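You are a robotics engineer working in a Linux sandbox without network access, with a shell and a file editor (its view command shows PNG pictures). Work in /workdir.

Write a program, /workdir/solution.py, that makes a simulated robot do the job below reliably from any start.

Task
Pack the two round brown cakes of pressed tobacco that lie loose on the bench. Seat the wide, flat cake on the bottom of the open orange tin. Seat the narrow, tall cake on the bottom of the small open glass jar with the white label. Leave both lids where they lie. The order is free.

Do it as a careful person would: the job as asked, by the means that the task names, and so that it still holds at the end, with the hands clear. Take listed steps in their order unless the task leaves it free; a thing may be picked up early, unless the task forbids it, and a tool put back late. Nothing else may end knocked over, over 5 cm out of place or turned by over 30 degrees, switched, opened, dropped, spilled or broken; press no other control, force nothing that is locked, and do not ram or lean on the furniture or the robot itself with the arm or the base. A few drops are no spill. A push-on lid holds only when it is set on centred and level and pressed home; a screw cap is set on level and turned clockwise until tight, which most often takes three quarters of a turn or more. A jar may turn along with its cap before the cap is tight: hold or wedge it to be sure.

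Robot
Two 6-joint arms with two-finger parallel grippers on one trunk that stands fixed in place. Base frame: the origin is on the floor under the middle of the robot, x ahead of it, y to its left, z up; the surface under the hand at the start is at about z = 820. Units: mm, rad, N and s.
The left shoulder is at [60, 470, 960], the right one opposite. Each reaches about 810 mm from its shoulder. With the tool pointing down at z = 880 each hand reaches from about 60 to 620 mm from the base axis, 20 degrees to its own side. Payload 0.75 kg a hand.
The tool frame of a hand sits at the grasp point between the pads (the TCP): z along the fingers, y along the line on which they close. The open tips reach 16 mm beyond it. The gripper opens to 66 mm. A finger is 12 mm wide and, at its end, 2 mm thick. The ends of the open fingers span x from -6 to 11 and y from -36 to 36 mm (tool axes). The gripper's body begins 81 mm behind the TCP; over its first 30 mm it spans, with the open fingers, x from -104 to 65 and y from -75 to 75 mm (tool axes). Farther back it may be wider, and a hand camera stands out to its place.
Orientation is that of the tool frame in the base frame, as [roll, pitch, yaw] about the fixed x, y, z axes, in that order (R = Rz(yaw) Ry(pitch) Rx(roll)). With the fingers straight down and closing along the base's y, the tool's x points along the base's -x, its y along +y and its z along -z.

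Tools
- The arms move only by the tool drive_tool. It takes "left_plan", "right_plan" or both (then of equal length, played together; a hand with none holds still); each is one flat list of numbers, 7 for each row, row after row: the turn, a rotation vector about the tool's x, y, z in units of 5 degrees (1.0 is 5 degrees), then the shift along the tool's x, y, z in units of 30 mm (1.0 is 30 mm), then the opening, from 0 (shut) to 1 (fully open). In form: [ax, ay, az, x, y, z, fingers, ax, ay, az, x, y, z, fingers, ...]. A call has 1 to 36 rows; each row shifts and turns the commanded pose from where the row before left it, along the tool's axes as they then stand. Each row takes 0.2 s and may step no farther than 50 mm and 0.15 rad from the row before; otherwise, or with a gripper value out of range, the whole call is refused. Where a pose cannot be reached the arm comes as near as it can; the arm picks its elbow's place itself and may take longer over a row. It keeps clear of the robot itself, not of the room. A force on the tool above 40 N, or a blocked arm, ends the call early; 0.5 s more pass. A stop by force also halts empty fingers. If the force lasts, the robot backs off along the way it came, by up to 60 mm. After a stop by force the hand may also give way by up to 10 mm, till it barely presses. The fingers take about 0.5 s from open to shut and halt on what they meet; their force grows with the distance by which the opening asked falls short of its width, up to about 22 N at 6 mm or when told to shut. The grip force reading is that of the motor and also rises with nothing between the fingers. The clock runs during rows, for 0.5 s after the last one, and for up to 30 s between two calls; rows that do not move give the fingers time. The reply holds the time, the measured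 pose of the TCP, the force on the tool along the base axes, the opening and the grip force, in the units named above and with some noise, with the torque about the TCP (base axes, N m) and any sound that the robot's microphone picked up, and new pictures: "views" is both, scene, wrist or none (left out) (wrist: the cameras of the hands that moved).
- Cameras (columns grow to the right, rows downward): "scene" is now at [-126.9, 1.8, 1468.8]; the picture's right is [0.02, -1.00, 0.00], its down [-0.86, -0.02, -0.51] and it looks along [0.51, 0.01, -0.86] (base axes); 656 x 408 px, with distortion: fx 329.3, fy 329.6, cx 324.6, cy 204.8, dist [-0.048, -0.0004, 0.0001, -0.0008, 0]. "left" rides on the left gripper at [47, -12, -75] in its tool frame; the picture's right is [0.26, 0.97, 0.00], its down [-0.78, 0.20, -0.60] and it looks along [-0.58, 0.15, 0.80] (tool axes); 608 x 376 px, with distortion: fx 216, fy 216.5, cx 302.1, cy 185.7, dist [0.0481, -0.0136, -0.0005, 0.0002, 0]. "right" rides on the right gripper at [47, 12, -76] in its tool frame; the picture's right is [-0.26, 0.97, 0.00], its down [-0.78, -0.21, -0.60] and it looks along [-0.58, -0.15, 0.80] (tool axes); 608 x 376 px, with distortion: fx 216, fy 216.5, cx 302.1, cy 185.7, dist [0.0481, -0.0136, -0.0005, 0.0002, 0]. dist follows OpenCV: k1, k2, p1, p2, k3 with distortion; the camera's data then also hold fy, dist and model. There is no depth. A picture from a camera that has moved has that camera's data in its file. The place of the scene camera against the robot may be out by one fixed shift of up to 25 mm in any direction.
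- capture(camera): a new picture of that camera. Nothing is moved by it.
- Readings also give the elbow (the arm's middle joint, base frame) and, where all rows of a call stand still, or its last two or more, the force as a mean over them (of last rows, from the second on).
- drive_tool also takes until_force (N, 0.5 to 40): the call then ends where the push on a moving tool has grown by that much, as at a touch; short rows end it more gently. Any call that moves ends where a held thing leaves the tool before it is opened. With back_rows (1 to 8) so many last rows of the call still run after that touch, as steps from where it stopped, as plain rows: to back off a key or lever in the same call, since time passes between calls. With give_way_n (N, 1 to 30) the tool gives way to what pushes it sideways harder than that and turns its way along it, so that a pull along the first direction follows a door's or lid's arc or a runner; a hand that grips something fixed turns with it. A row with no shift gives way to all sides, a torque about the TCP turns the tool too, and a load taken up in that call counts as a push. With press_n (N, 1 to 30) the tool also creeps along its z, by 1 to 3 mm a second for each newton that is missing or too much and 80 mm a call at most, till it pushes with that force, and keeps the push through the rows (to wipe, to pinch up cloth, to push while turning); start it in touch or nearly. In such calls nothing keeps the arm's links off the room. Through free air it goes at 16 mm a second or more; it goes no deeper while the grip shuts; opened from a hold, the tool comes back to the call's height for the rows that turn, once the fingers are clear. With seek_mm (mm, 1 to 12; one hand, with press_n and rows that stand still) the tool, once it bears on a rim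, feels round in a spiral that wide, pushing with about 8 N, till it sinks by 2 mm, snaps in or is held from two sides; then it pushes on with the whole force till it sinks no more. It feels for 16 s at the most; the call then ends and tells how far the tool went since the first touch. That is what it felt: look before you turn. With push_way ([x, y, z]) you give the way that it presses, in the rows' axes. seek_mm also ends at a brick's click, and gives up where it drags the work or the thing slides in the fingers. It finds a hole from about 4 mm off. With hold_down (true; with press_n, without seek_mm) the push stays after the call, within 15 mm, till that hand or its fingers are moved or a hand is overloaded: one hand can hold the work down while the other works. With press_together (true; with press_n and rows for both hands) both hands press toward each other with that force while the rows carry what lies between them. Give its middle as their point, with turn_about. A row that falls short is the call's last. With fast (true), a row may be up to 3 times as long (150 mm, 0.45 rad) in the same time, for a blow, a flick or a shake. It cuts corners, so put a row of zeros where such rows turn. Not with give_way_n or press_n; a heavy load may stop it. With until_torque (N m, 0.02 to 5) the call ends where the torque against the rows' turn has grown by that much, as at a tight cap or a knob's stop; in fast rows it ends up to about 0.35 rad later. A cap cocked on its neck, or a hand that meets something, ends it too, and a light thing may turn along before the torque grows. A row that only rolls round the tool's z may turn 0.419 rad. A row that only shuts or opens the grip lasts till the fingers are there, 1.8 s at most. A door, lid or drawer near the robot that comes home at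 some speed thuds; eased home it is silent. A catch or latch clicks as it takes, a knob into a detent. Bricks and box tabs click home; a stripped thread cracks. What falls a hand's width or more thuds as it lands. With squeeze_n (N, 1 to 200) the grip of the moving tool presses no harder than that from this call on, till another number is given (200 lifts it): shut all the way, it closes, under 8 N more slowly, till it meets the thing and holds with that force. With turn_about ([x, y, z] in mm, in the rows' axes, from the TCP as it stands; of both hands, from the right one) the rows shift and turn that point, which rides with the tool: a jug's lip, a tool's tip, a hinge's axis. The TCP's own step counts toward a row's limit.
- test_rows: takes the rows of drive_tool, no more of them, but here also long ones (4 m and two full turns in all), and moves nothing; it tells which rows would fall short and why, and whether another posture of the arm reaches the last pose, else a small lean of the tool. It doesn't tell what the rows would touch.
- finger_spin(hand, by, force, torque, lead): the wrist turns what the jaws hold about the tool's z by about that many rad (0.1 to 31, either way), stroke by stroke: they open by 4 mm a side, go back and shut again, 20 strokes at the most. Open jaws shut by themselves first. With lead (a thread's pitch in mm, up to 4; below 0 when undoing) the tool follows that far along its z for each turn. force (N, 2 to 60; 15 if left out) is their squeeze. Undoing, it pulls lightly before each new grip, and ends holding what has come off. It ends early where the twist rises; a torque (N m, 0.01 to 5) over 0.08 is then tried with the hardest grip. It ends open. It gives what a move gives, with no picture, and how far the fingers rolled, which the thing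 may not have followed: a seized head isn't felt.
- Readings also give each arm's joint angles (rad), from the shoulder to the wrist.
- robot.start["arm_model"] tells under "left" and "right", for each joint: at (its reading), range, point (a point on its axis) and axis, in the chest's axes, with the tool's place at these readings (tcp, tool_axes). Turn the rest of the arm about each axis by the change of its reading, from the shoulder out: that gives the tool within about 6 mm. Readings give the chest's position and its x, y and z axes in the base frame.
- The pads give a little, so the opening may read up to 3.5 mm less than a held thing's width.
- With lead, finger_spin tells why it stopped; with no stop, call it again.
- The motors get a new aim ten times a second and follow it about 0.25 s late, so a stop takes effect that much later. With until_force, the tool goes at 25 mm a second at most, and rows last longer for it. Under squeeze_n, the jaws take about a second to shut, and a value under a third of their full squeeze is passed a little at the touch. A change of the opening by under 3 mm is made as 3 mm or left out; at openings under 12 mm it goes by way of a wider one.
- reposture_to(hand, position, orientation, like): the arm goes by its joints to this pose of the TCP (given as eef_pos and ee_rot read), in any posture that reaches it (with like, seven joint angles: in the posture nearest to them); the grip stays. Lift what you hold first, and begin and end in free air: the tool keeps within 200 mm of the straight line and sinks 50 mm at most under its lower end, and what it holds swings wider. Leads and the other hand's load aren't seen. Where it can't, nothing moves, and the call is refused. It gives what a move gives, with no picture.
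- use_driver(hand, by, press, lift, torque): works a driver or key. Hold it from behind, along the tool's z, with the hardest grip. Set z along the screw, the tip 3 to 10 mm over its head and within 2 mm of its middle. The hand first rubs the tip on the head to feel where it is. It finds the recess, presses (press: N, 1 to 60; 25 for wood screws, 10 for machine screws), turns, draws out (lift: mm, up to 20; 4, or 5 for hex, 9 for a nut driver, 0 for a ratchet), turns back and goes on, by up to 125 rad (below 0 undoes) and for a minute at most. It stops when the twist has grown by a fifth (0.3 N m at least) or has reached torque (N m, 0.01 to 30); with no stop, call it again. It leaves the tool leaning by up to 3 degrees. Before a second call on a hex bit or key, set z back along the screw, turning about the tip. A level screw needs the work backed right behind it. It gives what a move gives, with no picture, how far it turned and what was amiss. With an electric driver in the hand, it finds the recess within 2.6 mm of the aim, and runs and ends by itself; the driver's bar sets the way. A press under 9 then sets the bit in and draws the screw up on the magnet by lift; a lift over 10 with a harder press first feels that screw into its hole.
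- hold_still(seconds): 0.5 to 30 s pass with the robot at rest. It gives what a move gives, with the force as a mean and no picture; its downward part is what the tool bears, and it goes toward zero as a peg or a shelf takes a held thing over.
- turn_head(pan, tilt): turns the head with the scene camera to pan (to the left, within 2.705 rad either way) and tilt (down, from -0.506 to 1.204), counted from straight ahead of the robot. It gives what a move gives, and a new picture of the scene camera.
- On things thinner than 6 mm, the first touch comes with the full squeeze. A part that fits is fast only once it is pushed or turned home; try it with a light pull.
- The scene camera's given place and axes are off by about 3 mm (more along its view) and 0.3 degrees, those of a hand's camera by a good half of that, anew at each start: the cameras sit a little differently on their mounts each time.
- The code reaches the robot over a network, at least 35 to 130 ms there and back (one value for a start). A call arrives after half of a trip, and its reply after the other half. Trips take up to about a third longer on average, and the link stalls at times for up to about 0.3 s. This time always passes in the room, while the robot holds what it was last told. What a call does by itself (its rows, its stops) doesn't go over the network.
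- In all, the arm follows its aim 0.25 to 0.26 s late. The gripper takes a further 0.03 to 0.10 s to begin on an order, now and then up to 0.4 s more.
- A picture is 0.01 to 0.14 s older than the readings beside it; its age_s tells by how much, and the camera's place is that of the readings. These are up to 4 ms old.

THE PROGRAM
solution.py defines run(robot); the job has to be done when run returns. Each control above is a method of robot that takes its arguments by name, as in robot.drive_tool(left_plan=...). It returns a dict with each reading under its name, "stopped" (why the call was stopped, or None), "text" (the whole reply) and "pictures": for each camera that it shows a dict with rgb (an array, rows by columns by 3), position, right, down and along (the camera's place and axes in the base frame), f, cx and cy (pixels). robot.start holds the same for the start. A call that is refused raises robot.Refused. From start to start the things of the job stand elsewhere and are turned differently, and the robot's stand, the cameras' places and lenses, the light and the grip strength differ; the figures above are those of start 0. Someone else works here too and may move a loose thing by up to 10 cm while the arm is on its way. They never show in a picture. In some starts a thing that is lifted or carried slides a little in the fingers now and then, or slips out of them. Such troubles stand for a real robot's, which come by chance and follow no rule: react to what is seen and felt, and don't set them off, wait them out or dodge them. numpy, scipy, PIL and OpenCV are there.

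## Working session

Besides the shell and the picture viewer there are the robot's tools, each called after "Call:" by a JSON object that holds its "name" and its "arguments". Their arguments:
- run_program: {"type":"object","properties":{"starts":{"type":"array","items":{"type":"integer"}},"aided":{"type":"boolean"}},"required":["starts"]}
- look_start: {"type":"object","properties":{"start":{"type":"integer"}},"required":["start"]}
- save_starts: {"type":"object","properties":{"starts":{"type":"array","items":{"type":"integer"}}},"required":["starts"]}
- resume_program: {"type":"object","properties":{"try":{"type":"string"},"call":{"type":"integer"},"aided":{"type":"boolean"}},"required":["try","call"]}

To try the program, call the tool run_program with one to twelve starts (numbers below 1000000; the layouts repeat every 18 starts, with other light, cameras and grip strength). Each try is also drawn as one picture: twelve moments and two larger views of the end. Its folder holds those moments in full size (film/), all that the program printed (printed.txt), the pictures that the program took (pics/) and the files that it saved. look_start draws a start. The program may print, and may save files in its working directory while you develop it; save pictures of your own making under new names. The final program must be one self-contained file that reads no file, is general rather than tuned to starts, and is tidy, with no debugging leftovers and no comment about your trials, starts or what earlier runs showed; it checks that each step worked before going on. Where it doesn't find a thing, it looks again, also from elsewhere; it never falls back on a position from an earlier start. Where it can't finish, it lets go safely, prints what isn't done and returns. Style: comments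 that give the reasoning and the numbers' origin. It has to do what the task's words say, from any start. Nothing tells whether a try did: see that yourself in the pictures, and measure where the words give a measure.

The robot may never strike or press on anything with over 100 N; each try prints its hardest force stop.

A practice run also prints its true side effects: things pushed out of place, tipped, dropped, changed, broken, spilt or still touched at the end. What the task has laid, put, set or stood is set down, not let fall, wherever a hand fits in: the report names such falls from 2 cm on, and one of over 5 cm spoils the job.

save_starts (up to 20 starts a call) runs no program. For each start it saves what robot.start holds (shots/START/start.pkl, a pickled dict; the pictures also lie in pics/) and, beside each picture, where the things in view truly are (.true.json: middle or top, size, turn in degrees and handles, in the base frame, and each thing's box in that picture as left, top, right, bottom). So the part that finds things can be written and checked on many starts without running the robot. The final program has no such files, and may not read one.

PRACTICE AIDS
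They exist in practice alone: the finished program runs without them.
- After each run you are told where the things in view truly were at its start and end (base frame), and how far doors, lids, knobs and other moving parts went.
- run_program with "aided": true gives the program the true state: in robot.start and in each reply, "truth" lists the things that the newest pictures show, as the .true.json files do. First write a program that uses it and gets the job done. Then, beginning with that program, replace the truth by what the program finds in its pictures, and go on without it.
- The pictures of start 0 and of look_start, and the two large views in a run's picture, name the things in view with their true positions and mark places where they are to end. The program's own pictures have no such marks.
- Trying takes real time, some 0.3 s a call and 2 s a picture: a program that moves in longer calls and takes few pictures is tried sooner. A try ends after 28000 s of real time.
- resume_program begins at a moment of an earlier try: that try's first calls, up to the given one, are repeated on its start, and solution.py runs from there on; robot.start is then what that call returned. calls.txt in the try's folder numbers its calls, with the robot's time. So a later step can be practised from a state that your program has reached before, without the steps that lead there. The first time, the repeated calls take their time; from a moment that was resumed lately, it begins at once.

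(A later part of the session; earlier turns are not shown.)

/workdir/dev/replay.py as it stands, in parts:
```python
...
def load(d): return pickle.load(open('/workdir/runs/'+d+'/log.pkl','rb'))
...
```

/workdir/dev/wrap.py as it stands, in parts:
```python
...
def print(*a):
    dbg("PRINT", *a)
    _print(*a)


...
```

Call:
{"name": "run_program", "arguments": {"starts": [225,226,227,228,229,230,231,232,233]}}

```text
start 225: the program ran to its end; ended at 93 s after 54 calls; force stops 0; side effects: none; picture: runs/022_start225/film.png
truly, at the start (base frame, mm): pressed tobacco cake middle [304.0, -240.0, 832.0], turned -173.0 degrees; tin open top [416.0, -76.0, 824.0], turned -3.0 degrees; pressed tobacco cake middle [274.0, 323.0, 842.0], turned -23.0 degrees; jar top [292.0, 105.0, 824.0], turned -178.0 degrees; tobacco tin middle [416.0, -76.0, 861.0], turned -3.0 degrees; sample jar middle [292.0, 105.0, 864.0], turned -178.0 degrees; second flip-top pack lid middle [481.0, 250.0, 915.0], turned to -0.0 degrees (shut 0.0, open 130.0); cigarette middle [441.0, 130.0, 828.0], turned -89.0 degrees; cigarette middle [464.0, 130.0, 828.0], turned -88.0 degrees; flip-top pack middle [481.0, 250.0, 860.0], turned -98.0 degrees; cigarette tray middle [476.0, 130.0, 829.0], turned -90.0 degrees; cigarette middle [487.0, 130.0, 828.0], turned -91.0 degrees; flip-top pack lid middle [501.0, 333.0, 904.0], turned to 115.0 degrees (shut 0.0, open 130.0); tobacco pouch middle [554.0, -50.0, 826.0]; torn cigarette middle [510.0, 130.0, 828.0], turned -87.0 degrees; flip-top pack middle [471.0, 330.0, 860.0], turned -85.0 degrees
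truly, at the end (base frame, mm): pressed tobacco cake middle [426.0, -82.0, 836.0], turned -152.0 degrees; pressed tobacco cake middle [292.0, 106.0, 846.0], turned -82.0 degrees; jar top [292.0, 105.0, 824.0], turned -177.0 degrees; second flip-top pack lid middle [481.0, 250.0, 915.0], turned to -0.0 degrees (shut 0.0, open 130.0); flip-top pack lid middle [501.0, 333.0, 904.0], turned to 115.0 degrees (shut 0.0, open 130.0); lid middle [341.0, 380.0, 827.0], turned -90.0 degrees; flip-top pack middle [471.0, 330.0, 860.0], turned -85.0 degrees; flip-top pack middle [481.0, 250.0, 860.0], turned -98.0 degrees; sample jar middle [292.0, 105.0, 864.0], turned -177.0 degrees; cigarette pack middle [476.0, 430.0, 831.0], turned -87.0 degrees; cigarette middle [441.0, 130.0, 828.0], turned -89.0 degrees; tobacco tin middle [417.0, -76.0, 861.0], turned -3.0 degrees; cigarette middle [464.0, 130.0, 828.0], turned -88.0 degrees; cigarette tray middle [476.0, 130.0, 829.0], turned -90.0 degrees; cigarette middle [487.0, 130.0, 828.0], turned -91.0 degrees; lid middle [550.0, -230.0, 827.0], turned -90.0 degrees
truly, parts that move: second flip-top pack lid turns from 0 (shut) to 130 (open) degrees: -0 at the start, -0 to -0 on the way, -0 at the end; flip-top pack lid turns from 0 (shut) to 130 (open) degrees: 115 at the start, 115 to 115 on the way, 115 at the end; stationery drawer slides from 0 (shut) to 348 (open) mm: 0 at the start, 0 to 0 on the way, 0 at the end; bench scale tare button slides from 0 (shut) to 2 (open) mm: -0 at the start, -0 to -0 on the way, -0 at the end; pouch sealer timer dial turns from 0 (shut) to 120 (open) degrees: 0 at the start, 0 to 0 on the way, 0 at the end; pouch drawer slides from 0 (shut) to 348 (open) mm: 0 at the start, 0 to 0 on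 the way, 0 at the end
the flat cake is not where the head saw it
the flat cake is no longer where it was
Both cakes are seated.

start 226: the program ran to its end; ended at 90 s after 55 calls; force stops 0; side effects: none; picture: runs/022_start226/film.png
truly, at the start (base frame, mm): pressed tobacco cake middle [291.0, -238.0, 832.0], turned -78.0 degrees; pressed tobacco cake middle [335.0, 243.0, 842.0], turned 62.0 degrees; jar top [340.0, 65.0, 824.0], turned 165.0 degrees; sample jar middle [340.0, 65.0, 864.0], turned 165.0 degrees; tobacco tin middle [428.0, -100.0, 861.0], turned -131.0 degrees; second flip-top pack lid middle [486.0, 200.0, 915.0], turned to -0.0 degrees (shut 0.0, open 130.0); cigarette middle [446.0, 80.0, 828.0], turned -89.0 degrees; flip-top pack middle [486.0, 200.0, 860.0], turned -98.0 degrees; cigarette middle [469.0, 80.0, 828.0], turned -88.0 degrees; lid middle [346.0, 330.0, 827.0], turned -90.0 degrees; flip-top pack lid middle [506.0, 283.0, 904.0], turned to 115.0 degrees (shut 0.0, open 130.0); cigarette tray middle [481.0, 80.0, 829.0], turned -90.0 degrees; cigarette middle [492.0, 80.0, 828.0], turned -91.0 degrees; flip-top pack middle [476.0, 280.0, 860.0], turned -85.0 degrees; torn cigarette middle [515.0, 80.0, 828.0], turned -87.0 degrees; tobacco pouch middle [554.0, -100.0, 826.0]
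truly, at the end (base frame, mm): pressed tobacco cake middle [429.0, -108.0, 836.0], turned -95.0 degrees; pressed tobacco cake middle [341.0, 65.0, 846.0], turned 64.0 degrees; jar top [340.0, 65.0, 824.0], turned 165.0 degrees; lid middle [346.0, 330.0, 827.0], turned -90.0 degrees; second flip-top pack lid middle [486.0, 200.0, 915.0], turned to -0.0 degrees (shut 0.0, open 130.0); flip-top pack lid middle [506.0, 283.0, 904.0], turned to 115.0 degrees (shut 0.0, open 130.0); flip-top pack middle [476.0, 280.0, 860.0], turned -85.0 degrees; flip-top pack middle [486.0, 200.0, 860.0], turned -98.0 degrees; cigarette pack middle [481.0, 380.0, 831.0], turned -87.0 degrees; sample jar middle [340.0, 65.0, 864.0], turned 165.0 degrees; tobacco tin middle [428.0, -100.0, 861.0], turned -131.0 degrees; cigarette pack middle [481.0, 465.0, 831.0], turned -94.0 degrees; lid middle [550.0, -280.0, 827.0], turned -90.0 degrees; cigarette middle [446.0, 80.0, 828.0], turned -89.0 degrees; cigarette middle [469.0, 80.0, 828.0], turned -88.0 degrees; cigarette tray middle [481.0, 80.0, 829.0], turned -90.0 degrees
truly, parts that move: second flip-top pack lid turns from 0 (shut) to 130 (open) degrees: -0 at the start, -0 to -0 on the way, -0 at the end; flip-top pack lid turns from 0 (shut) to 130 (open) degrees: 115 at the start, 115 to 115 on the way, 115 at the end; stationery drawer slides from 0 (shut) to 348 (open) mm: 0 at the start, 0 to 0 on the way, 0 at the end; pouch sealer timer dial turns from 0 (shut) to 120 (open) degrees: 0 at the start, 0 to 0 on the way, 0 at the end; pouch drawer slides from 0 (shut) to 348 (open) mm: 0 at the start, 0 to 0 on the way, 0 at the end
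the flat cake is no longer where it was
Both cakes are seated.

start 227: the program ran to its end; ended at 119 s after 79 calls; force stops 0; side effects: none; picture: runs/022_start227/film.png
truly, at the start (base frame, mm): pressed tobacco cake middle [272.0, -311.0, 832.0], turned 39.0 degrees; tin open top [335.0, -134.0, 824.0], turned 87.0 degrees; pressed tobacco cake middle [367.0, 138.0, 842.0], turned -33.0 degrees; jar top [307.0, 37.0, 824.0], turned -120.0 degrees; sample jar middle [307.0, 37.0, 864.0], turned -120.0 degrees; tobacco tin middle [335.0, -134.0, 861.0], turned 87.0 degrees; second flip-top pack lid middle [481.0, 200.0, 915.0], turned to -0.0 degrees (shut 0.0, open 130.0); cigarette middle [441.0, 80.0, 828.0], turned -89.0 degrees; cigarette middle [464.0, 80.0, 828.0], turned -88.0 degrees; cigarette tray middle [476.0, 80.0, 829.0], turned -90.0 degrees; cigarette middle [487.0, 80.0, 828.0], turned -91.0 degrees; flip-top pack middle [481.0, 200.0, 860.0], turned -98.0 degrees; torn cigarette middle [510.0, 80.0, 828.0], turned -87.0 degrees; lid middle [550.0, -280.0, 827.0], turned -90.0 degrees; flip-top pack lid middle [501.0, 283.0, 904.0], turned to 115.0 degrees (shut 0.0, open 130.0); flip-top pack middle [471.0, 280.0, 860.0], turned -85.0 degrees
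truly, at the end (base frame, mm): pressed tobacco cake middle [333.0, -128.0, 836.0], turned 27.0 degrees; pressed tobacco cake middle [305.0, 38.0, 846.0], turned -49.0 degrees; jar top [307.0, 37.0, 824.0], turned -120.0 degrees; lid middle [341.0, 330.0, 827.0], turned -90.0 degrees; second flip-top pack lid middle [481.0, 200.0, 915.0], turned to -0.0 degrees (shut 0.0, open 130.0); flip-top pack lid middle [501.0, 283.0, 904.0], turned to 115.0 degrees (shut 0.0, open 130.0); tobacco tin middle [338.0, -133.0, 861.0], turned 87.0 degrees; flip-top pack middle [471.0, 280.0, 860.0], turned -85.0 degrees; flip-top pack middle [481.0, 200.0, 860.0], turned -98.0 degrees; cigarette pack middle [476.0, 380.0, 831.0], turned -87.0 degrees; sample jar middle [307.0, 37.0, 864.0], turned -120.0 degrees; cigarette pack middle [476.0, 465.0, 831.0], turned -94.0 degrees; lid middle [550.0, -280.0, 827.0], turned -90.0 degrees; cigarette middle [441.0, 80.0, 828.0], turned -89.0 degrees; cigarette middle [464.0, 80.0, 828.0], turned -88.0 degrees; cigarette tray middle [476.0, 80.0, 829.0], turned -90.0 degrees
truly, parts that move: second flip-top pack lid turns from 0 (shut) to 130 (open) degrees: -0 at the start, -0 to -0 on the way, -0 at the end; flip-top pack lid turns from 0 (shut) to 130 (open) degrees: 115 at the start, 115 to 115 on the way, 115 at the end; pouch sealer timer dial turns from 0 (shut) to 120 (open) degrees: 0 at the start, 0 to 0 on the way, 0 at the end; stationery drawer slides from 0 (shut) to 348 (open) mm: 0 at the start, 0 to 0 on the way, 0 at the end; bench scale tare button slides from 0 (shut) to 2 (open) mm: -0 at the start, -0 to -0 on the way, -0 at the end; pouch drawer slides from 0 (shut) to 348 (open) mm: 0 at the start, 0 to 0 on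 the way, 0 at the end
the flat cake is no longer where it was
the right arm was stopped: stopped in row 8 (right hand): the held thing left the tool; the commanded pose is now the measured one
Both cakes are seated.

start 228: the program ran to its end; ended at 145 s after 88 calls; force stops 0; side effects: none; picture: runs/022_start228/film.png
truly, at the start (base frame, mm): pressed tobacco cake middle [431.0, -220.0, 832.0], turned -157.0 degrees; tin open top [411.0, -76.0, 824.0], turned -64.0 degrees; pressed tobacco cake middle [403.0, 241.0, 842.0], turned -124.0 degrees; jar top [371.0, 49.0, 824.0], turned 67.0 degrees; sample jar middle [371.0, 49.0, 864.0], turned 67.0 degrees; tobacco tin middle [411.0, -76.0, 861.0], turned -64.0 degrees; second flip-top pack lid middle [524.0, 200.0, 915.0], turned to -0.0 degrees (shut 0.0, open 130.0); cigarette middle [484.0, 80.0, 828.0], turned -89.0 degrees; cigarette middle [507.0, 80.0, 828.0], turned -88.0 degrees; flip-top pack middle [524.0, 200.0, 860.0], turned -98.0 degrees; cigarette tray middle [519.0, 80.0, 829.0], turned -90.0 degrees; cigarette middle [530.0, 80.0, 828.0], turned -91.0 degrees; torn cigarette middle [553.0, 80.0, 828.0], turned -87.0 degrees; lid middle [384.0, 330.0, 827.0], turned -90.0 degrees; flip-top pack lid middle [544.0, 283.0, 904.0], turned to 115.0 degrees (shut 0.0, open 130.0); flip-top pack middle [514.0, 280.0, 860.0], turned -85.0 degrees
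truly, at the end (base frame, mm): pressed tobacco cake middle [412.0, -73.0, 836.0], turned 177.0 degrees; pressed tobacco cake middle [370.0, 50.0, 846.0], turned -152.0 degrees; jar top [371.0, 49.0, 824.0], turned 67.0 degrees; lid middle [384.0, 330.0, 827.0], turned -90.0 degrees; second flip-top pack lid middle [524.0, 200.0, 915.0], turned to -0.0 degrees (shut 0.0, open 130.0); flip-top pack lid middle [544.0, 283.0, 904.0], turned to 115.0 degrees (shut 0.0, open 130.0); flip-top pack middle [514.0, 280.0, 860.0], turned -85.0 degrees; flip-top pack middle [524.0, 200.0, 860.0], turned -98.0 degrees; tobacco tin middle [411.0, -76.0, 861.0], turned -64.0 degrees; sample jar middle [371.0, 49.0, 864.0], turned 67.0 degrees; cigarette pack middle [519.0, 380.0, 831.0], turned -87.0 degrees; cigarette pack middle [519.0, 465.0, 831.0], turned -94.0 degrees; cigarette middle [484.0, 80.0, 828.0], turned -89.0 degrees; lid middle [600.0, -280.0, 827.0], turned -90.0 degrees; cigarette middle [507.0, 80.0, 828.0], turned -88.0 degrees; cigarette tray middle [519.0, 80.0, 829.0], turned -90.0 degrees
truly, parts that move: second flip-top pack lid turns from 0 (shut) to 130 (open) degrees: -0 at the start, -0 to -0 on the way, -0 at the end; flip-top pack lid turns from 0 (shut) to 130 (open) degrees: 115 at the start, 115 to 115 on the way, 115 at the end; pouch sealer timer dial turns from 0 (shut) to 120 (open) degrees: 0 at the start, 0 to 0 on the way, 0 at the end; stationery drawer slides from 0 (shut) to 348 (open) mm: 0 at the start, 0 to 0 on the way, 0 at the end; pouch drawer slides from 0 (shut) to 348 (open) mm: 0 at the start, 0 to 0 on the way, 0 at the end
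the right arm was stopped: stopped in row 8 (right hand): the held thing left the tool; the commanded pose is now the measured one
the right arm was stopped: stopped in row 8 (right hand): the held thing left the tool; the commanded pose is now the measured one
the left arm was stopped: stopped in row 7 (left hand): the held thing left the tool; the commanded pose is now the measured one
Both cakes are seated.

start 229: the program ran to its end; ended at 81 s after 49 calls; force stops 0; side effects: none; picture: runs/022_start229/film.png
truly, at the start (base frame, mm): pressed tobacco cake middle [352.0, -190.0, 832.0], turned 134.0 degrees; pressed tobacco cake middle [268.0, 206.0, 842.0], turned 73.0 degrees; jar top [419.0, 140.0, 824.0], turned -170.0 degrees; sample jar middle [419.0, 140.0, 864.0], turned -170.0 degrees; tobacco tin middle [362.0, -20.0, 861.0], turned 162.0 degrees; second flip-top pack lid middle [560.0, 237.0, 915.0], turned to -0.0 degrees (shut 0.0, open 130.0); cigarette middle [520.0, 117.0, 828.0], turned -89.0 degrees; cigarette middle [543.0, 117.0, 828.0], turned -88.0 degrees; lid middle [420.0, 367.0, 827.0], turned -90.0 degrees; tobacco pouch middle [554.0, -100.0, 826.0]; flip-top pack middle [560.0, 237.0, 860.0], turned -98.0 degrees; cigarette tray middle [555.0, 117.0, 829.0], turned -90.0 degrees; cigarette middle [566.0, 117.0, 828.0], turned -91.0 degrees; lid middle [550.0, -280.0, 827.0], turned -90.0 degrees; flip-top pack middle [550.0, 317.0, 860.0], turned -85.0 degrees; flip-top pack lid middle [580.0, 320.0, 904.0], turned to 115.0 degrees (shut 0.0, open 130.0)
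truly, at the end (base frame, mm): pressed tobacco cake middle [361.0, -21.0, 836.0], turned 139.0 degrees; pressed tobacco cake middle [418.0, 135.0, 846.0], turned 84.0 degrees; jar top [419.0, 141.0, 824.0], turned -169.0 degrees; lid middle [420.0, 367.0, 827.0], turned -90.0 degrees; sample jar middle [419.0, 141.0, 864.0], turned -169.0 degrees; second flip-top pack lid middle [560.0, 237.0, 915.0], turned to -0.0 degrees (shut 0.0, open 130.0); flip-top pack lid middle [580.0, 320.0, 904.0], turned to 115.0 degrees (shut 0.0, open 130.0); flip-top pack middle [550.0, 317.0, 860.0], turned -85.0 degrees; flip-top pack middle [560.0, 237.0, 860.0], turned -98.0 degrees; lid middle [550.0, -280.0, 827.0], turned -90.0 degrees; tobacco tin middle [362.0, -20.0, 861.0], turned 163.0 degrees; cigarette pack middle [555.0, 417.0, 831.0], turned -87.0 degrees; cigarette middle [520.0, 117.0, 828.0], turned -89.0 degrees; cigarette middle [543.0, 117.0, 828.0], turned -88.0 degrees; stationery drawer middle [417.0, -298.0, 702.0], slid to 0.0 (shut 0.0, open 348.0); cigarette tray middle [555.0, 117.0, 829.0], turned -90.0 degrees
truly, parts that move: second flip-top pack lid turns from 0 (shut) to 130 (open) degrees: -0 at the start, -0 to -0 on the way, -0 at the end; flip-top pack lid turns from 0 (shut) to 130 (open) degrees: 115 at the start, 115 to 115 on the way, 115 at the end; pouch sealer timer dial turns from 0 (shut) to 120 (open) degrees: 0 at the start, 0 to 0 on the way, 0 at the end; stationery drawer slides from 0 (shut) to 348 (open) mm: 0 at the start, 0 to 0 on the way, 0 at the end; pouch drawer slides from 0 (shut) to 348 (open) mm: 0 at the start, 0 to 0 on the way, 0 at the end; film wrapper power switch turns from 0 (shut) to 90 (open) degrees: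 0 at the start, 0 to 0 on the way, 0 at the end
Both cakes are seated.

start 230: the program ran to its end; ended at 112 s after 76 calls; force stops 0; side effects: none; picture: runs/022_start230/film.png
truly, at the start (base frame, mm): pressed tobacco cake middle [389.0, -209.0, 832.0], turned -133.0 degrees; tin open top [322.0, -8.0, 824.0], turned 165.0 degrees; pressed tobacco cake middle [334.0, 234.0, 842.0], turned -19.0 degrees; sample jar middle [428.0, 206.0, 864.0], turned -52.0 degrees; tobacco tin middle [322.0, -8.0, 861.0], turned 165.0 degrees; second flip-top pack lid middle [560.0, 250.0, 915.0], turned to -0.0 degrees (shut 0.0, open 130.0); cigarette middle [520.0, 130.0, 828.0], turned -89.0 degrees; flip-top pack middle [560.0, 250.0, 860.0], turned -98.0 degrees; cigarette middle [543.0, 130.0, 828.0], turned -88.0 degrees; cigarette tray middle [555.0, 130.0, 829.0], turned -90.0 degrees; lid middle [420.0, 380.0, 827.0], turned -90.0 degrees; cigarette middle [566.0, 130.0, 828.0], turned -91.0 degrees; flip-top pack lid middle [580.0, 333.0, 904.0], turned to 115.0 degrees (shut 0.0, open 130.0); flip-top pack middle [550.0, 330.0, 860.0], turned -85.0 degrees; tobacco pouch middle [554.0, -100.0, 826.0]; torn cigarette middle [589.0, 130.0, 828.0], turned -87.0 degrees
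truly, at the end (base frame, mm): pressed tobacco cake middle [319.0, -7.0, 836.0], turned -108.0 degrees; tin open top [322.0, -8.0, 824.0], turned 165.0 degrees; pressed tobacco cake middle [427.0, 206.0, 846.0], turned -13.0 degrees; jar top [428.0, 206.0, 824.0], turned -52.0 degrees; sample jar middle [428.0, 206.0, 864.0], turned -52.0 degrees; lid middle [420.0, 380.0, 827.0], turned -90.0 degrees; second flip-top pack lid middle [560.0, 250.0, 915.0], turned to -0.0 degrees (shut 0.0, open 130.0); flip-top pack lid middle [580.0, 333.0, 904.0], turned to 115.0 degrees (shut 0.0, open 130.0); flip-top pack middle [550.0, 330.0, 860.0], turned -85.0 degrees; flip-top pack middle [560.0, 250.0, 860.0], turned -98.0 degrees; lid middle [550.0, -280.0, 827.0], turned -90.0 degrees; tobacco tin middle [322.0, -8.0, 861.0], turned 165.0 degrees; cigarette middle [520.0, 130.0, 828.0], turned -89.0 degrees; cigarette pack middle [555.0, 430.0, 831.0], turned -87.0 degrees; cigarette middle [543.0, 130.0, 828.0], turned -88.0 degrees; cigarette tray middle [555.0, 130.0, 829.0], turned -90.0 degrees
truly, parts that move: second flip-top pack lid turns from 0 (shut) to 130 (open) degrees: -0 at the start, -0 to -0 on the way, -0 at the end; flip-top pack lid turns from 0 (shut) to 130 (open) degrees: 115 at the start, 115 to 115 on the way, 115 at the end; pouch sealer timer dial turns from 0 (shut) to 120 (open) degrees: 0 at the start, 0 to 0 on the way, 0 at the end; stationery drawer slides from 0 (shut) to 348 (open) mm: 0 at the start, 0 to 0 on the way, 0 at the end; bench scale tare button slides from 0 (shut) to 2 (open) mm: -0 at the start, -0 to -0 on the way, -0 at the end; pouch drawer slides from 0 (shut) to 348 (open) mm: 0 at the start, 0 to 0 on the way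, 0 at the end; film wrapper power switch turns from 0 (shut) to 90 (open) degrees: 0 at the start, 0 to 0 on the way, 0 at the end
the fingers did not get round the flat cake
Both cakes are seated.

start 231: the program ran to its end; ended at 93 s after 53 calls; force stops 0; side effects: none; picture: runs/022_start231/film.png
truly, at the start (base frame, mm): pressed tobacco cake middle [392.0, -216.0, 832.0], turned 84.0 degrees; pressed tobacco cake middle [457.0, 195.0, 842.0], turned 67.0 degrees; jar top [404.0, 37.0, 824.0], turned -55.0 degrees; tobacco tin middle [441.0, -100.0, 861.0], turned -156.0 degrees; sample jar middle [404.0, 37.0, 864.0], turned -55.0 degrees; second flip-top pack lid middle [527.0, 200.0, 915.0], turned to -0.0 degrees (shut 0.0, open 130.0); cigarette middle [487.0, 80.0, 828.0], turned -89.0 degrees; flip-top pack middle [527.0, 200.0, 860.0], turned -98.0 degrees; cigarette middle [510.0, 80.0, 828.0], turned -88.0 degrees; cigarette tray middle [522.0, 80.0, 829.0], turned -90.0 degrees; cigarette middle [533.0, 80.0, 828.0], turned -91.0 degrees; flip-top pack lid middle [547.0, 283.0, 904.0], turned to 115.0 degrees (shut 0.0, open 130.0); lid middle [387.0, 330.0, 827.0], turned -90.0 degrees; flip-top pack middle [517.0, 280.0, 860.0], turned -85.0 degrees; torn cigarette middle [556.0, 80.0, 828.0], turned -87.0 degrees; tobacco pouch middle [604.0, -100.0, 826.0]
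truly, at the end (base frame, mm): pressed tobacco cake middle [441.0, -103.0, 836.0], turned 83.0 degrees; pressed tobacco cake middle [405.0, 36.0, 846.0], turned 35.0 degrees; jar top [404.0, 37.0, 824.0], turned -55.0 degrees; lid middle [387.0, 330.0, 827.0], turned -90.0 degrees; second flip-top pack lid middle [527.0, 200.0, 915.0], turned to -0.0 degrees (shut 0.0, open 130.0); flip-top pack lid middle [547.0, 283.0, 904.0], turned to 115.0 degrees (shut 0.0, open 130.0); flip-top pack middle [517.0, 280.0, 860.0], turned -85.0 degrees; flip-top pack middle [527.0, 200.0, 860.0], turned -98.0 degrees; tobacco tin middle [441.0, -100.0, 861.0], turned -156.0 degrees; cigarette pack middle [522.0, 380.0, 831.0], turned -87.0 degrees; sample jar middle [404.0, 37.0, 864.0], turned -55.0 degrees; cigarette pack middle [522.0, 465.0, 831.0], turned -94.0 degrees; cigarette middle [487.0, 80.0, 828.0], turned -89.0 degrees; lid middle [600.0, -280.0, 827.0], turned -90.0 degrees; cigarette middle [510.0, 80.0, 828.0], turned -88.0 degrees; cigarette tray middle [522.0, 80.0, 829.0], turned -90.0 degrees
truly, parts that move: second flip-top pack lid turns from 0 (shut) to 130 (open) degrees: -0 at the start, -0 to -0 on the way, -0 at the end; flip-top pack lid turns from 0 (shut) to 130 (open) degrees: 115 at the start, 115 to 115 on the way, 115 at the end; stationery drawer slides from 0 (shut) to 348 (open) mm: 0 at the start, 0 to 0 on the way, 0 at the end; pouch sealer timer dial turns from 0 (shut) to 120 (open) degrees: 0 at the start, 0 to 0 on the way, 0 at the end; bench scale tare button slides from 0 (shut) to 2 (open) mm: -0 at the start, -0 to -0 on the way, -0 at the end; pouch drawer slides from 0 (shut) to 348 (open) mm: 0 at the start, 0 to 0 on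 the way, 0 at the end
the flat cake is no longer where it was
Both cakes are seated.

start 232: the program ran to its end; ended at 102 s after 64 calls; force stops 0; side effects: none; picture: runs/022_start232/film.png
truly, at the start (base frame, mm): pressed tobacco cake middle [441.0, -145.0, 832.0], turned 149.0 degrees; tin open top [405.0, 31.0, 824.0], turned -100.0 degrees; pressed tobacco cake middle [288.0, 401.0, 842.0], turned -65.0 degrees; jar top [305.0, 238.0, 824.0], turned 141.0 degrees; tobacco tin middle [405.0, 31.0, 861.0], turned -100.0 degrees; sample jar middle [305.0, 238.0, 864.0], turned 141.0 degrees; second flip-top pack lid middle [560.0, 284.0, 915.0], turned to -0.0 degrees (shut 0.0, open 130.0); lid middle [420.0, 414.0, 827.0], turned -90.0 degrees; flip-top pack lid middle [580.0, 367.0, 904.0], turned to 115.0 degrees (shut 0.0, open 130.0); flip-top pack middle [560.0, 284.0, 860.0], turned -98.0 degrees; flip-top pack middle [550.0, 364.0, 860.0], turned -85.0 degrees; tobacco pouch middle [554.0, -50.0, 826.0]; cigarette middle [520.0, 164.0, 828.0], turned -89.0 degrees; cigarette middle [543.0, 164.0, 828.0], turned -88.0 degrees; cigarette tray middle [555.0, 164.0, 829.0], turned -90.0 degrees; cigarette middle [566.0, 164.0, 828.0], turned -91.0 degrees
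truly, at the end (base frame, mm): pressed tobacco cake middle [403.0, 32.0, 836.0], turned -180.0 degrees; pressed tobacco cake middle [305.0, 238.0, 846.0], turned -89.0 degrees; jar top [305.0, 238.0, 824.0], turned 141.0 degrees; sample jar middle [305.0, 238.0, 864.0], turned 141.0 degrees; lid middle [420.0, 414.0, 827.0], turned -90.0 degrees; second flip-top pack lid middle [560.0, 284.0, 915.0], turned to -0.0 degrees (shut 0.0, open 130.0); flip-top pack lid middle [580.0, 367.0, 904.0], turned to 115.0 degrees (shut 0.0, open 130.0); flip-top pack middle [550.0, 364.0, 860.0], turned -85.0 degrees; flip-top pack middle [560.0, 284.0, 860.0], turned -98.0 degrees; cigarette middle [520.0, 164.0, 828.0], turned -89.0 degrees; tobacco tin middle [405.0, 31.0, 861.0], turned -100.0 degrees; lid middle [550.0, -230.0, 827.0], turned -90.0 degrees; cigarette middle [543.0, 164.0, 828.0], turned -88.0 degrees; cigarette tray middle [555.0, 164.0, 829.0], turned -90.0 degrees; cigarette middle [566.0, 164.0, 828.0], turned -91.0 degrees; cigarette pack middle [555.0, 464.0, 831.0], turned -87.0 degrees
truly, parts that move: second flip-top pack lid turns from 0 (shut) to 130 (open) degrees: -0 at the start, -0 to -0 on the way, -0 at the end; flip-top pack lid turns from 0 (shut) to 130 (open) degrees: 115 at the start, 115 to 115 on the way, 115 at the end; pouch sealer timer dial turns from 0 (shut) to 120 (open) degrees: 0 at the start, 0 to 0 on the way, 0 at the end; bench scale tare button slides from 0 (shut) to 2 (open) mm: -0 at the start, -0 to -0 on the way, -0 at the end; stationery drawer slides from 0 (shut) to 348 (open) mm: 0 at the start, 0 to 0 on the way, 0 at the end; film wrapper power switch turns from 0 (shut) to 90 (open) degrees: 0 at the start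, 0 to 0 on the way, 0 at the end; pouch drawer slides from 0 (shut) to 348 (open) mm: 0 at the start, 0 to 0 on the way, 0 at the end; date coder power switch turns from 0 (shut) to 90 (open) degrees: 0 at the start, 0 to 0 on the way, 0 at the end
Both cakes are seated.

start 233: the program ran to its end; ended at 129 s after 79 calls; force stops 0; side effects: none; picture: runs/022_start233/film.png
truly, at the start (base frame, mm): pressed tobacco cake middle [274.0, -166.0, 832.0], turned -56.0 degrees; pressed tobacco cake middle [292.0, 162.0, 842.0], turned 14.0 degrees; jar top [338.0, 265.0, 824.0], turned 81.0 degrees; second flip-top pack lid middle [560.0, 241.0, 915.0], turned to -0.0 degrees (shut 0.0, open 130.0); sample jar middle [338.0, 265.0, 864.0], turned 81.0 degrees; flip-top pack lid middle [580.0, 324.0, 904.0], turned to 115.0 degrees (shut 0.0, open 130.0); flip-top pack middle [560.0, 241.0, 860.0], turned -98.0 degrees; flip-top pack middle [550.0, 321.0, 860.0], turned -85.0 degrees; lid middle [420.0, 371.0, 827.0], turned -90.0 degrees; tobacco tin middle [374.0, -44.0, 861.0], turned 138.0 degrees; cigarette middle [520.0, 121.0, 828.0], turned -89.0 degrees; cigarette middle [543.0, 121.0, 828.0], turned -88.0 degrees; cigarette tray middle [555.0, 121.0, 829.0], turned -90.0 degrees; cigarette middle [566.0, 121.0, 828.0], turned -91.0 degrees; cigarette pack middle [555.0, 421.0, 831.0], turned -87.0 degrees; torn cigarette middle [589.0, 121.0, 828.0], turned -87.0 degrees
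truly, at the end (base frame, mm): pressed tobacco cake middle [378.0, -42.0, 836.0], turned -51.0 degrees; tin open top [374.0, -44.0, 824.0], turned 139.0 degrees; pressed tobacco cake middle [339.0, 265.0, 846.0], turned 32.0 degrees; jar top [338.0, 265.0, 824.0], turned 81.0 degrees; sample jar middle [338.0, 265.0, 864.0], turned 81.0 degrees; lid middle [420.0, 371.0, 827.0], turned -90.0 degrees; second flip-top pack lid middle [560.0, 241.0, 915.0], turned to -0.0 degrees (shut 0.0, open 130.0); flip-top pack lid middle [580.0, 324.0, 904.0], turned to 115.0 degrees (shut 0.0, open 130.0); flip-top pack middle [550.0, 321.0, 860.0], turned -85.0 degrees; flip-top pack middle [560.0, 241.0, 860.0], turned -98.0 degrees; tobacco tin middle [374.0, -44.0, 861.0], turned 139.0 degrees; lid middle [550.0, -280.0, 827.0], turned -90.0 degrees; cigarette pack middle [555.0, 421.0, 831.0], turned -87.0 degrees; cigarette middle [520.0, 121.0, 828.0], turned -89.0 degrees; cigarette middle [543.0, 121.0, 828.0], turned -88.0 degrees; cigarette tray middle [555.0, 121.0, 829.0], turned -90.0 degrees
truly, parts that move: second flip-top pack lid turns from 0 (shut) to 130 (open) degrees: -0 at the start, -0 to -0 on the way, -0 at the end; flip-top pack lid turns from 0 (shut) to 130 (open) degrees: 115 at the start, 115 to 115 on the way, 115 at the end; stationery drawer slides from 0 (shut) to 348 (open) mm: 0 at the start, 0 to 0 on the way, 0 at the end; pouch sealer timer dial turns from 0 (shut) to 120 (open) degrees: 0 at the start, 0 to 0 on the way, 0 at the end; bench scale tare button slides from 0 (shut) to 2 (open) mm: -0 at the start, -0 to -0 on the way, -0 at the end; pouch drawer slides from 0 (shut) to 348 (open) mm: 0 at the start, 0 to 0 on the way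, 0 at the end
the flat cake is no longer where it was
the right arm was stopped: stopped in row 8 (right hand): the held thing left the tool; the commanded pose is now the measured one
the right arm was stopped: stopped in row 8 (right hand): the held thing left the tool; the commanded pose is now the measured one
Both cakes are seated.
```

```bash
cd /workdir; cp solution.py dev/final_a.py; ls runs/022_start230/pics | head -8; python3 - <<'EOF'
import json,glob,numpy as np
for f in sorted(glob.glob('/workdir/runs/022_start230/pics/*right.json'))[:42]:
    j=json.load(open(f)); print(f.split('/')[-1][:4],np.round(j['position'],1),np.round(j['along'],3))
EOF
```

```text
000_left.json
000_left.png
000_right.json
000_right.png
000_scene.json
000_scene.png
003_scene.json
003_scene.png
000_ [ 290.6  -90.8 1090.5] [ 0.572 -0.161 -0.804]
004_ [ 332.5 -219.9 1059.1] [ 0.54   0.258 -0.801]
005_ [ 322.3 -234.3  990.9] [ 0.646  0.313 -0.697]
006_ [ 319.3 -240.   964.2] [ 0.684  0.324 -0.653]
008_ [ 321.2 -233.9  949.5] [ 0.693  0.342 -0.634]
009_ [ 324.3 -232.8  937. ] [ 0.652  0.308 -0.693]
010_ [ 327.7 -230.7  933.9] [ 0.654  0.3   -0.694]
011_ [ 331.  -228.6  930.5] [ 0.664  0.312 -0.679]
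012_ [ 325.4 -233.7  945.9] [ 0.644  0.292 -0.708]
014_ [ 328.8 -229.   945.6] [ 0.664  0.309 -0.68 ]
015_ [ 329.1 -228.8  944.9] [ 0.667  0.312 -0.677]
016_ [ 327.2 -229.8  943.8] [ 0.665  0.307 -0.681]
017_ [ 326.9 -229.2  939.1] [ 0.668  0.322 -0.671]
018_ [ 326.4 -230.2  935.7] [ 0.661  0.313 -0.682]
020_ [ 327.1 -231.8  927.8] [ 0.653  0.302 -0.695]
021_ [ 327.7 -232.7  946.6] [ 0.642  0.287 -0.711]
022_ [ 330.2 -227.5  945. ] [ 0.668  0.31  -0.677]
023_ [ 327.6 -229.7  942.7] [ 0.661  0.311 -0.683]
024_ [ 328.1 -229.6  939. ] [ 0.672  0.319 -0.668]
026_ [ 326.7 -231.1  936.6] [ 0.662  0.311 -0.682]
027_ [ 327.2 -231.1  928.7] [ 0.654  0.302 -0.693]
028_ [ 326.6 -234.3  946.1] [ 0.638  0.294 -0.712]
029_ [ 328.6 -227.4  945.6] [ 0.666  0.302 -0.682]
030_ [ 328.1 -229.4  943.7] [ 0.661  0.311 -0.683]
032_ [ 329.5 -230.2  938.4] [ 0.674  0.324 -0.664]
033_ [ 326.5 -232.7  936.3] [ 0.659  0.302 -0.689]
034_ [ 326.4 -230.9  934.2] [ 0.66   0.306 -0.686]
035_ [ 328.4 -230.5  927.8] [ 0.654  0.308 -0.691]
040_ [ 331.4 -230.2 1056.1] [ 0.603  0.257 -0.755]
041_ [ 326.2 -237.6  996.9] [ 0.629  0.313 -0.711]
042_ [ 327.5 -233.1  979.7] [ 0.65   0.314 -0.692]
044_ [ 327.6 -229.6  954.8] [ 0.635  0.282 -0.719]
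045_ [ 327.6 -230.6  939.8] [ 0.661  0.311 -0.683]
046_ [ 329.2 -230.   930.2] [ 0.659  0.309 -0.686]
047_ [ 330.7 -229.2  914.9] [ 0.658  0.311 -0.686]
048_ [ 330.6 -229.7  913.2] [ 0.658  0.307 -0.688]
050_ [ 328.4 -232.8 1024.2] [ 0.633  0.287 -0.719]
051_ [ 271.2  -58.3 1030.6] [ 0.502  0.533 -0.681]
053_ [ 273.9  -51.  1017.4] [ 0.489  0.53  -0.692]
054_ [ 275.5  -48.1 1014.7] [ 0.493  0.534 -0.687]
055_ [ 275.7  -46.1 1009.6] [ 0.498  0.543 -0.676]
056_ [ 277.2  -47.9 1007.6] [ 0.492  0.542 -0.682]
```

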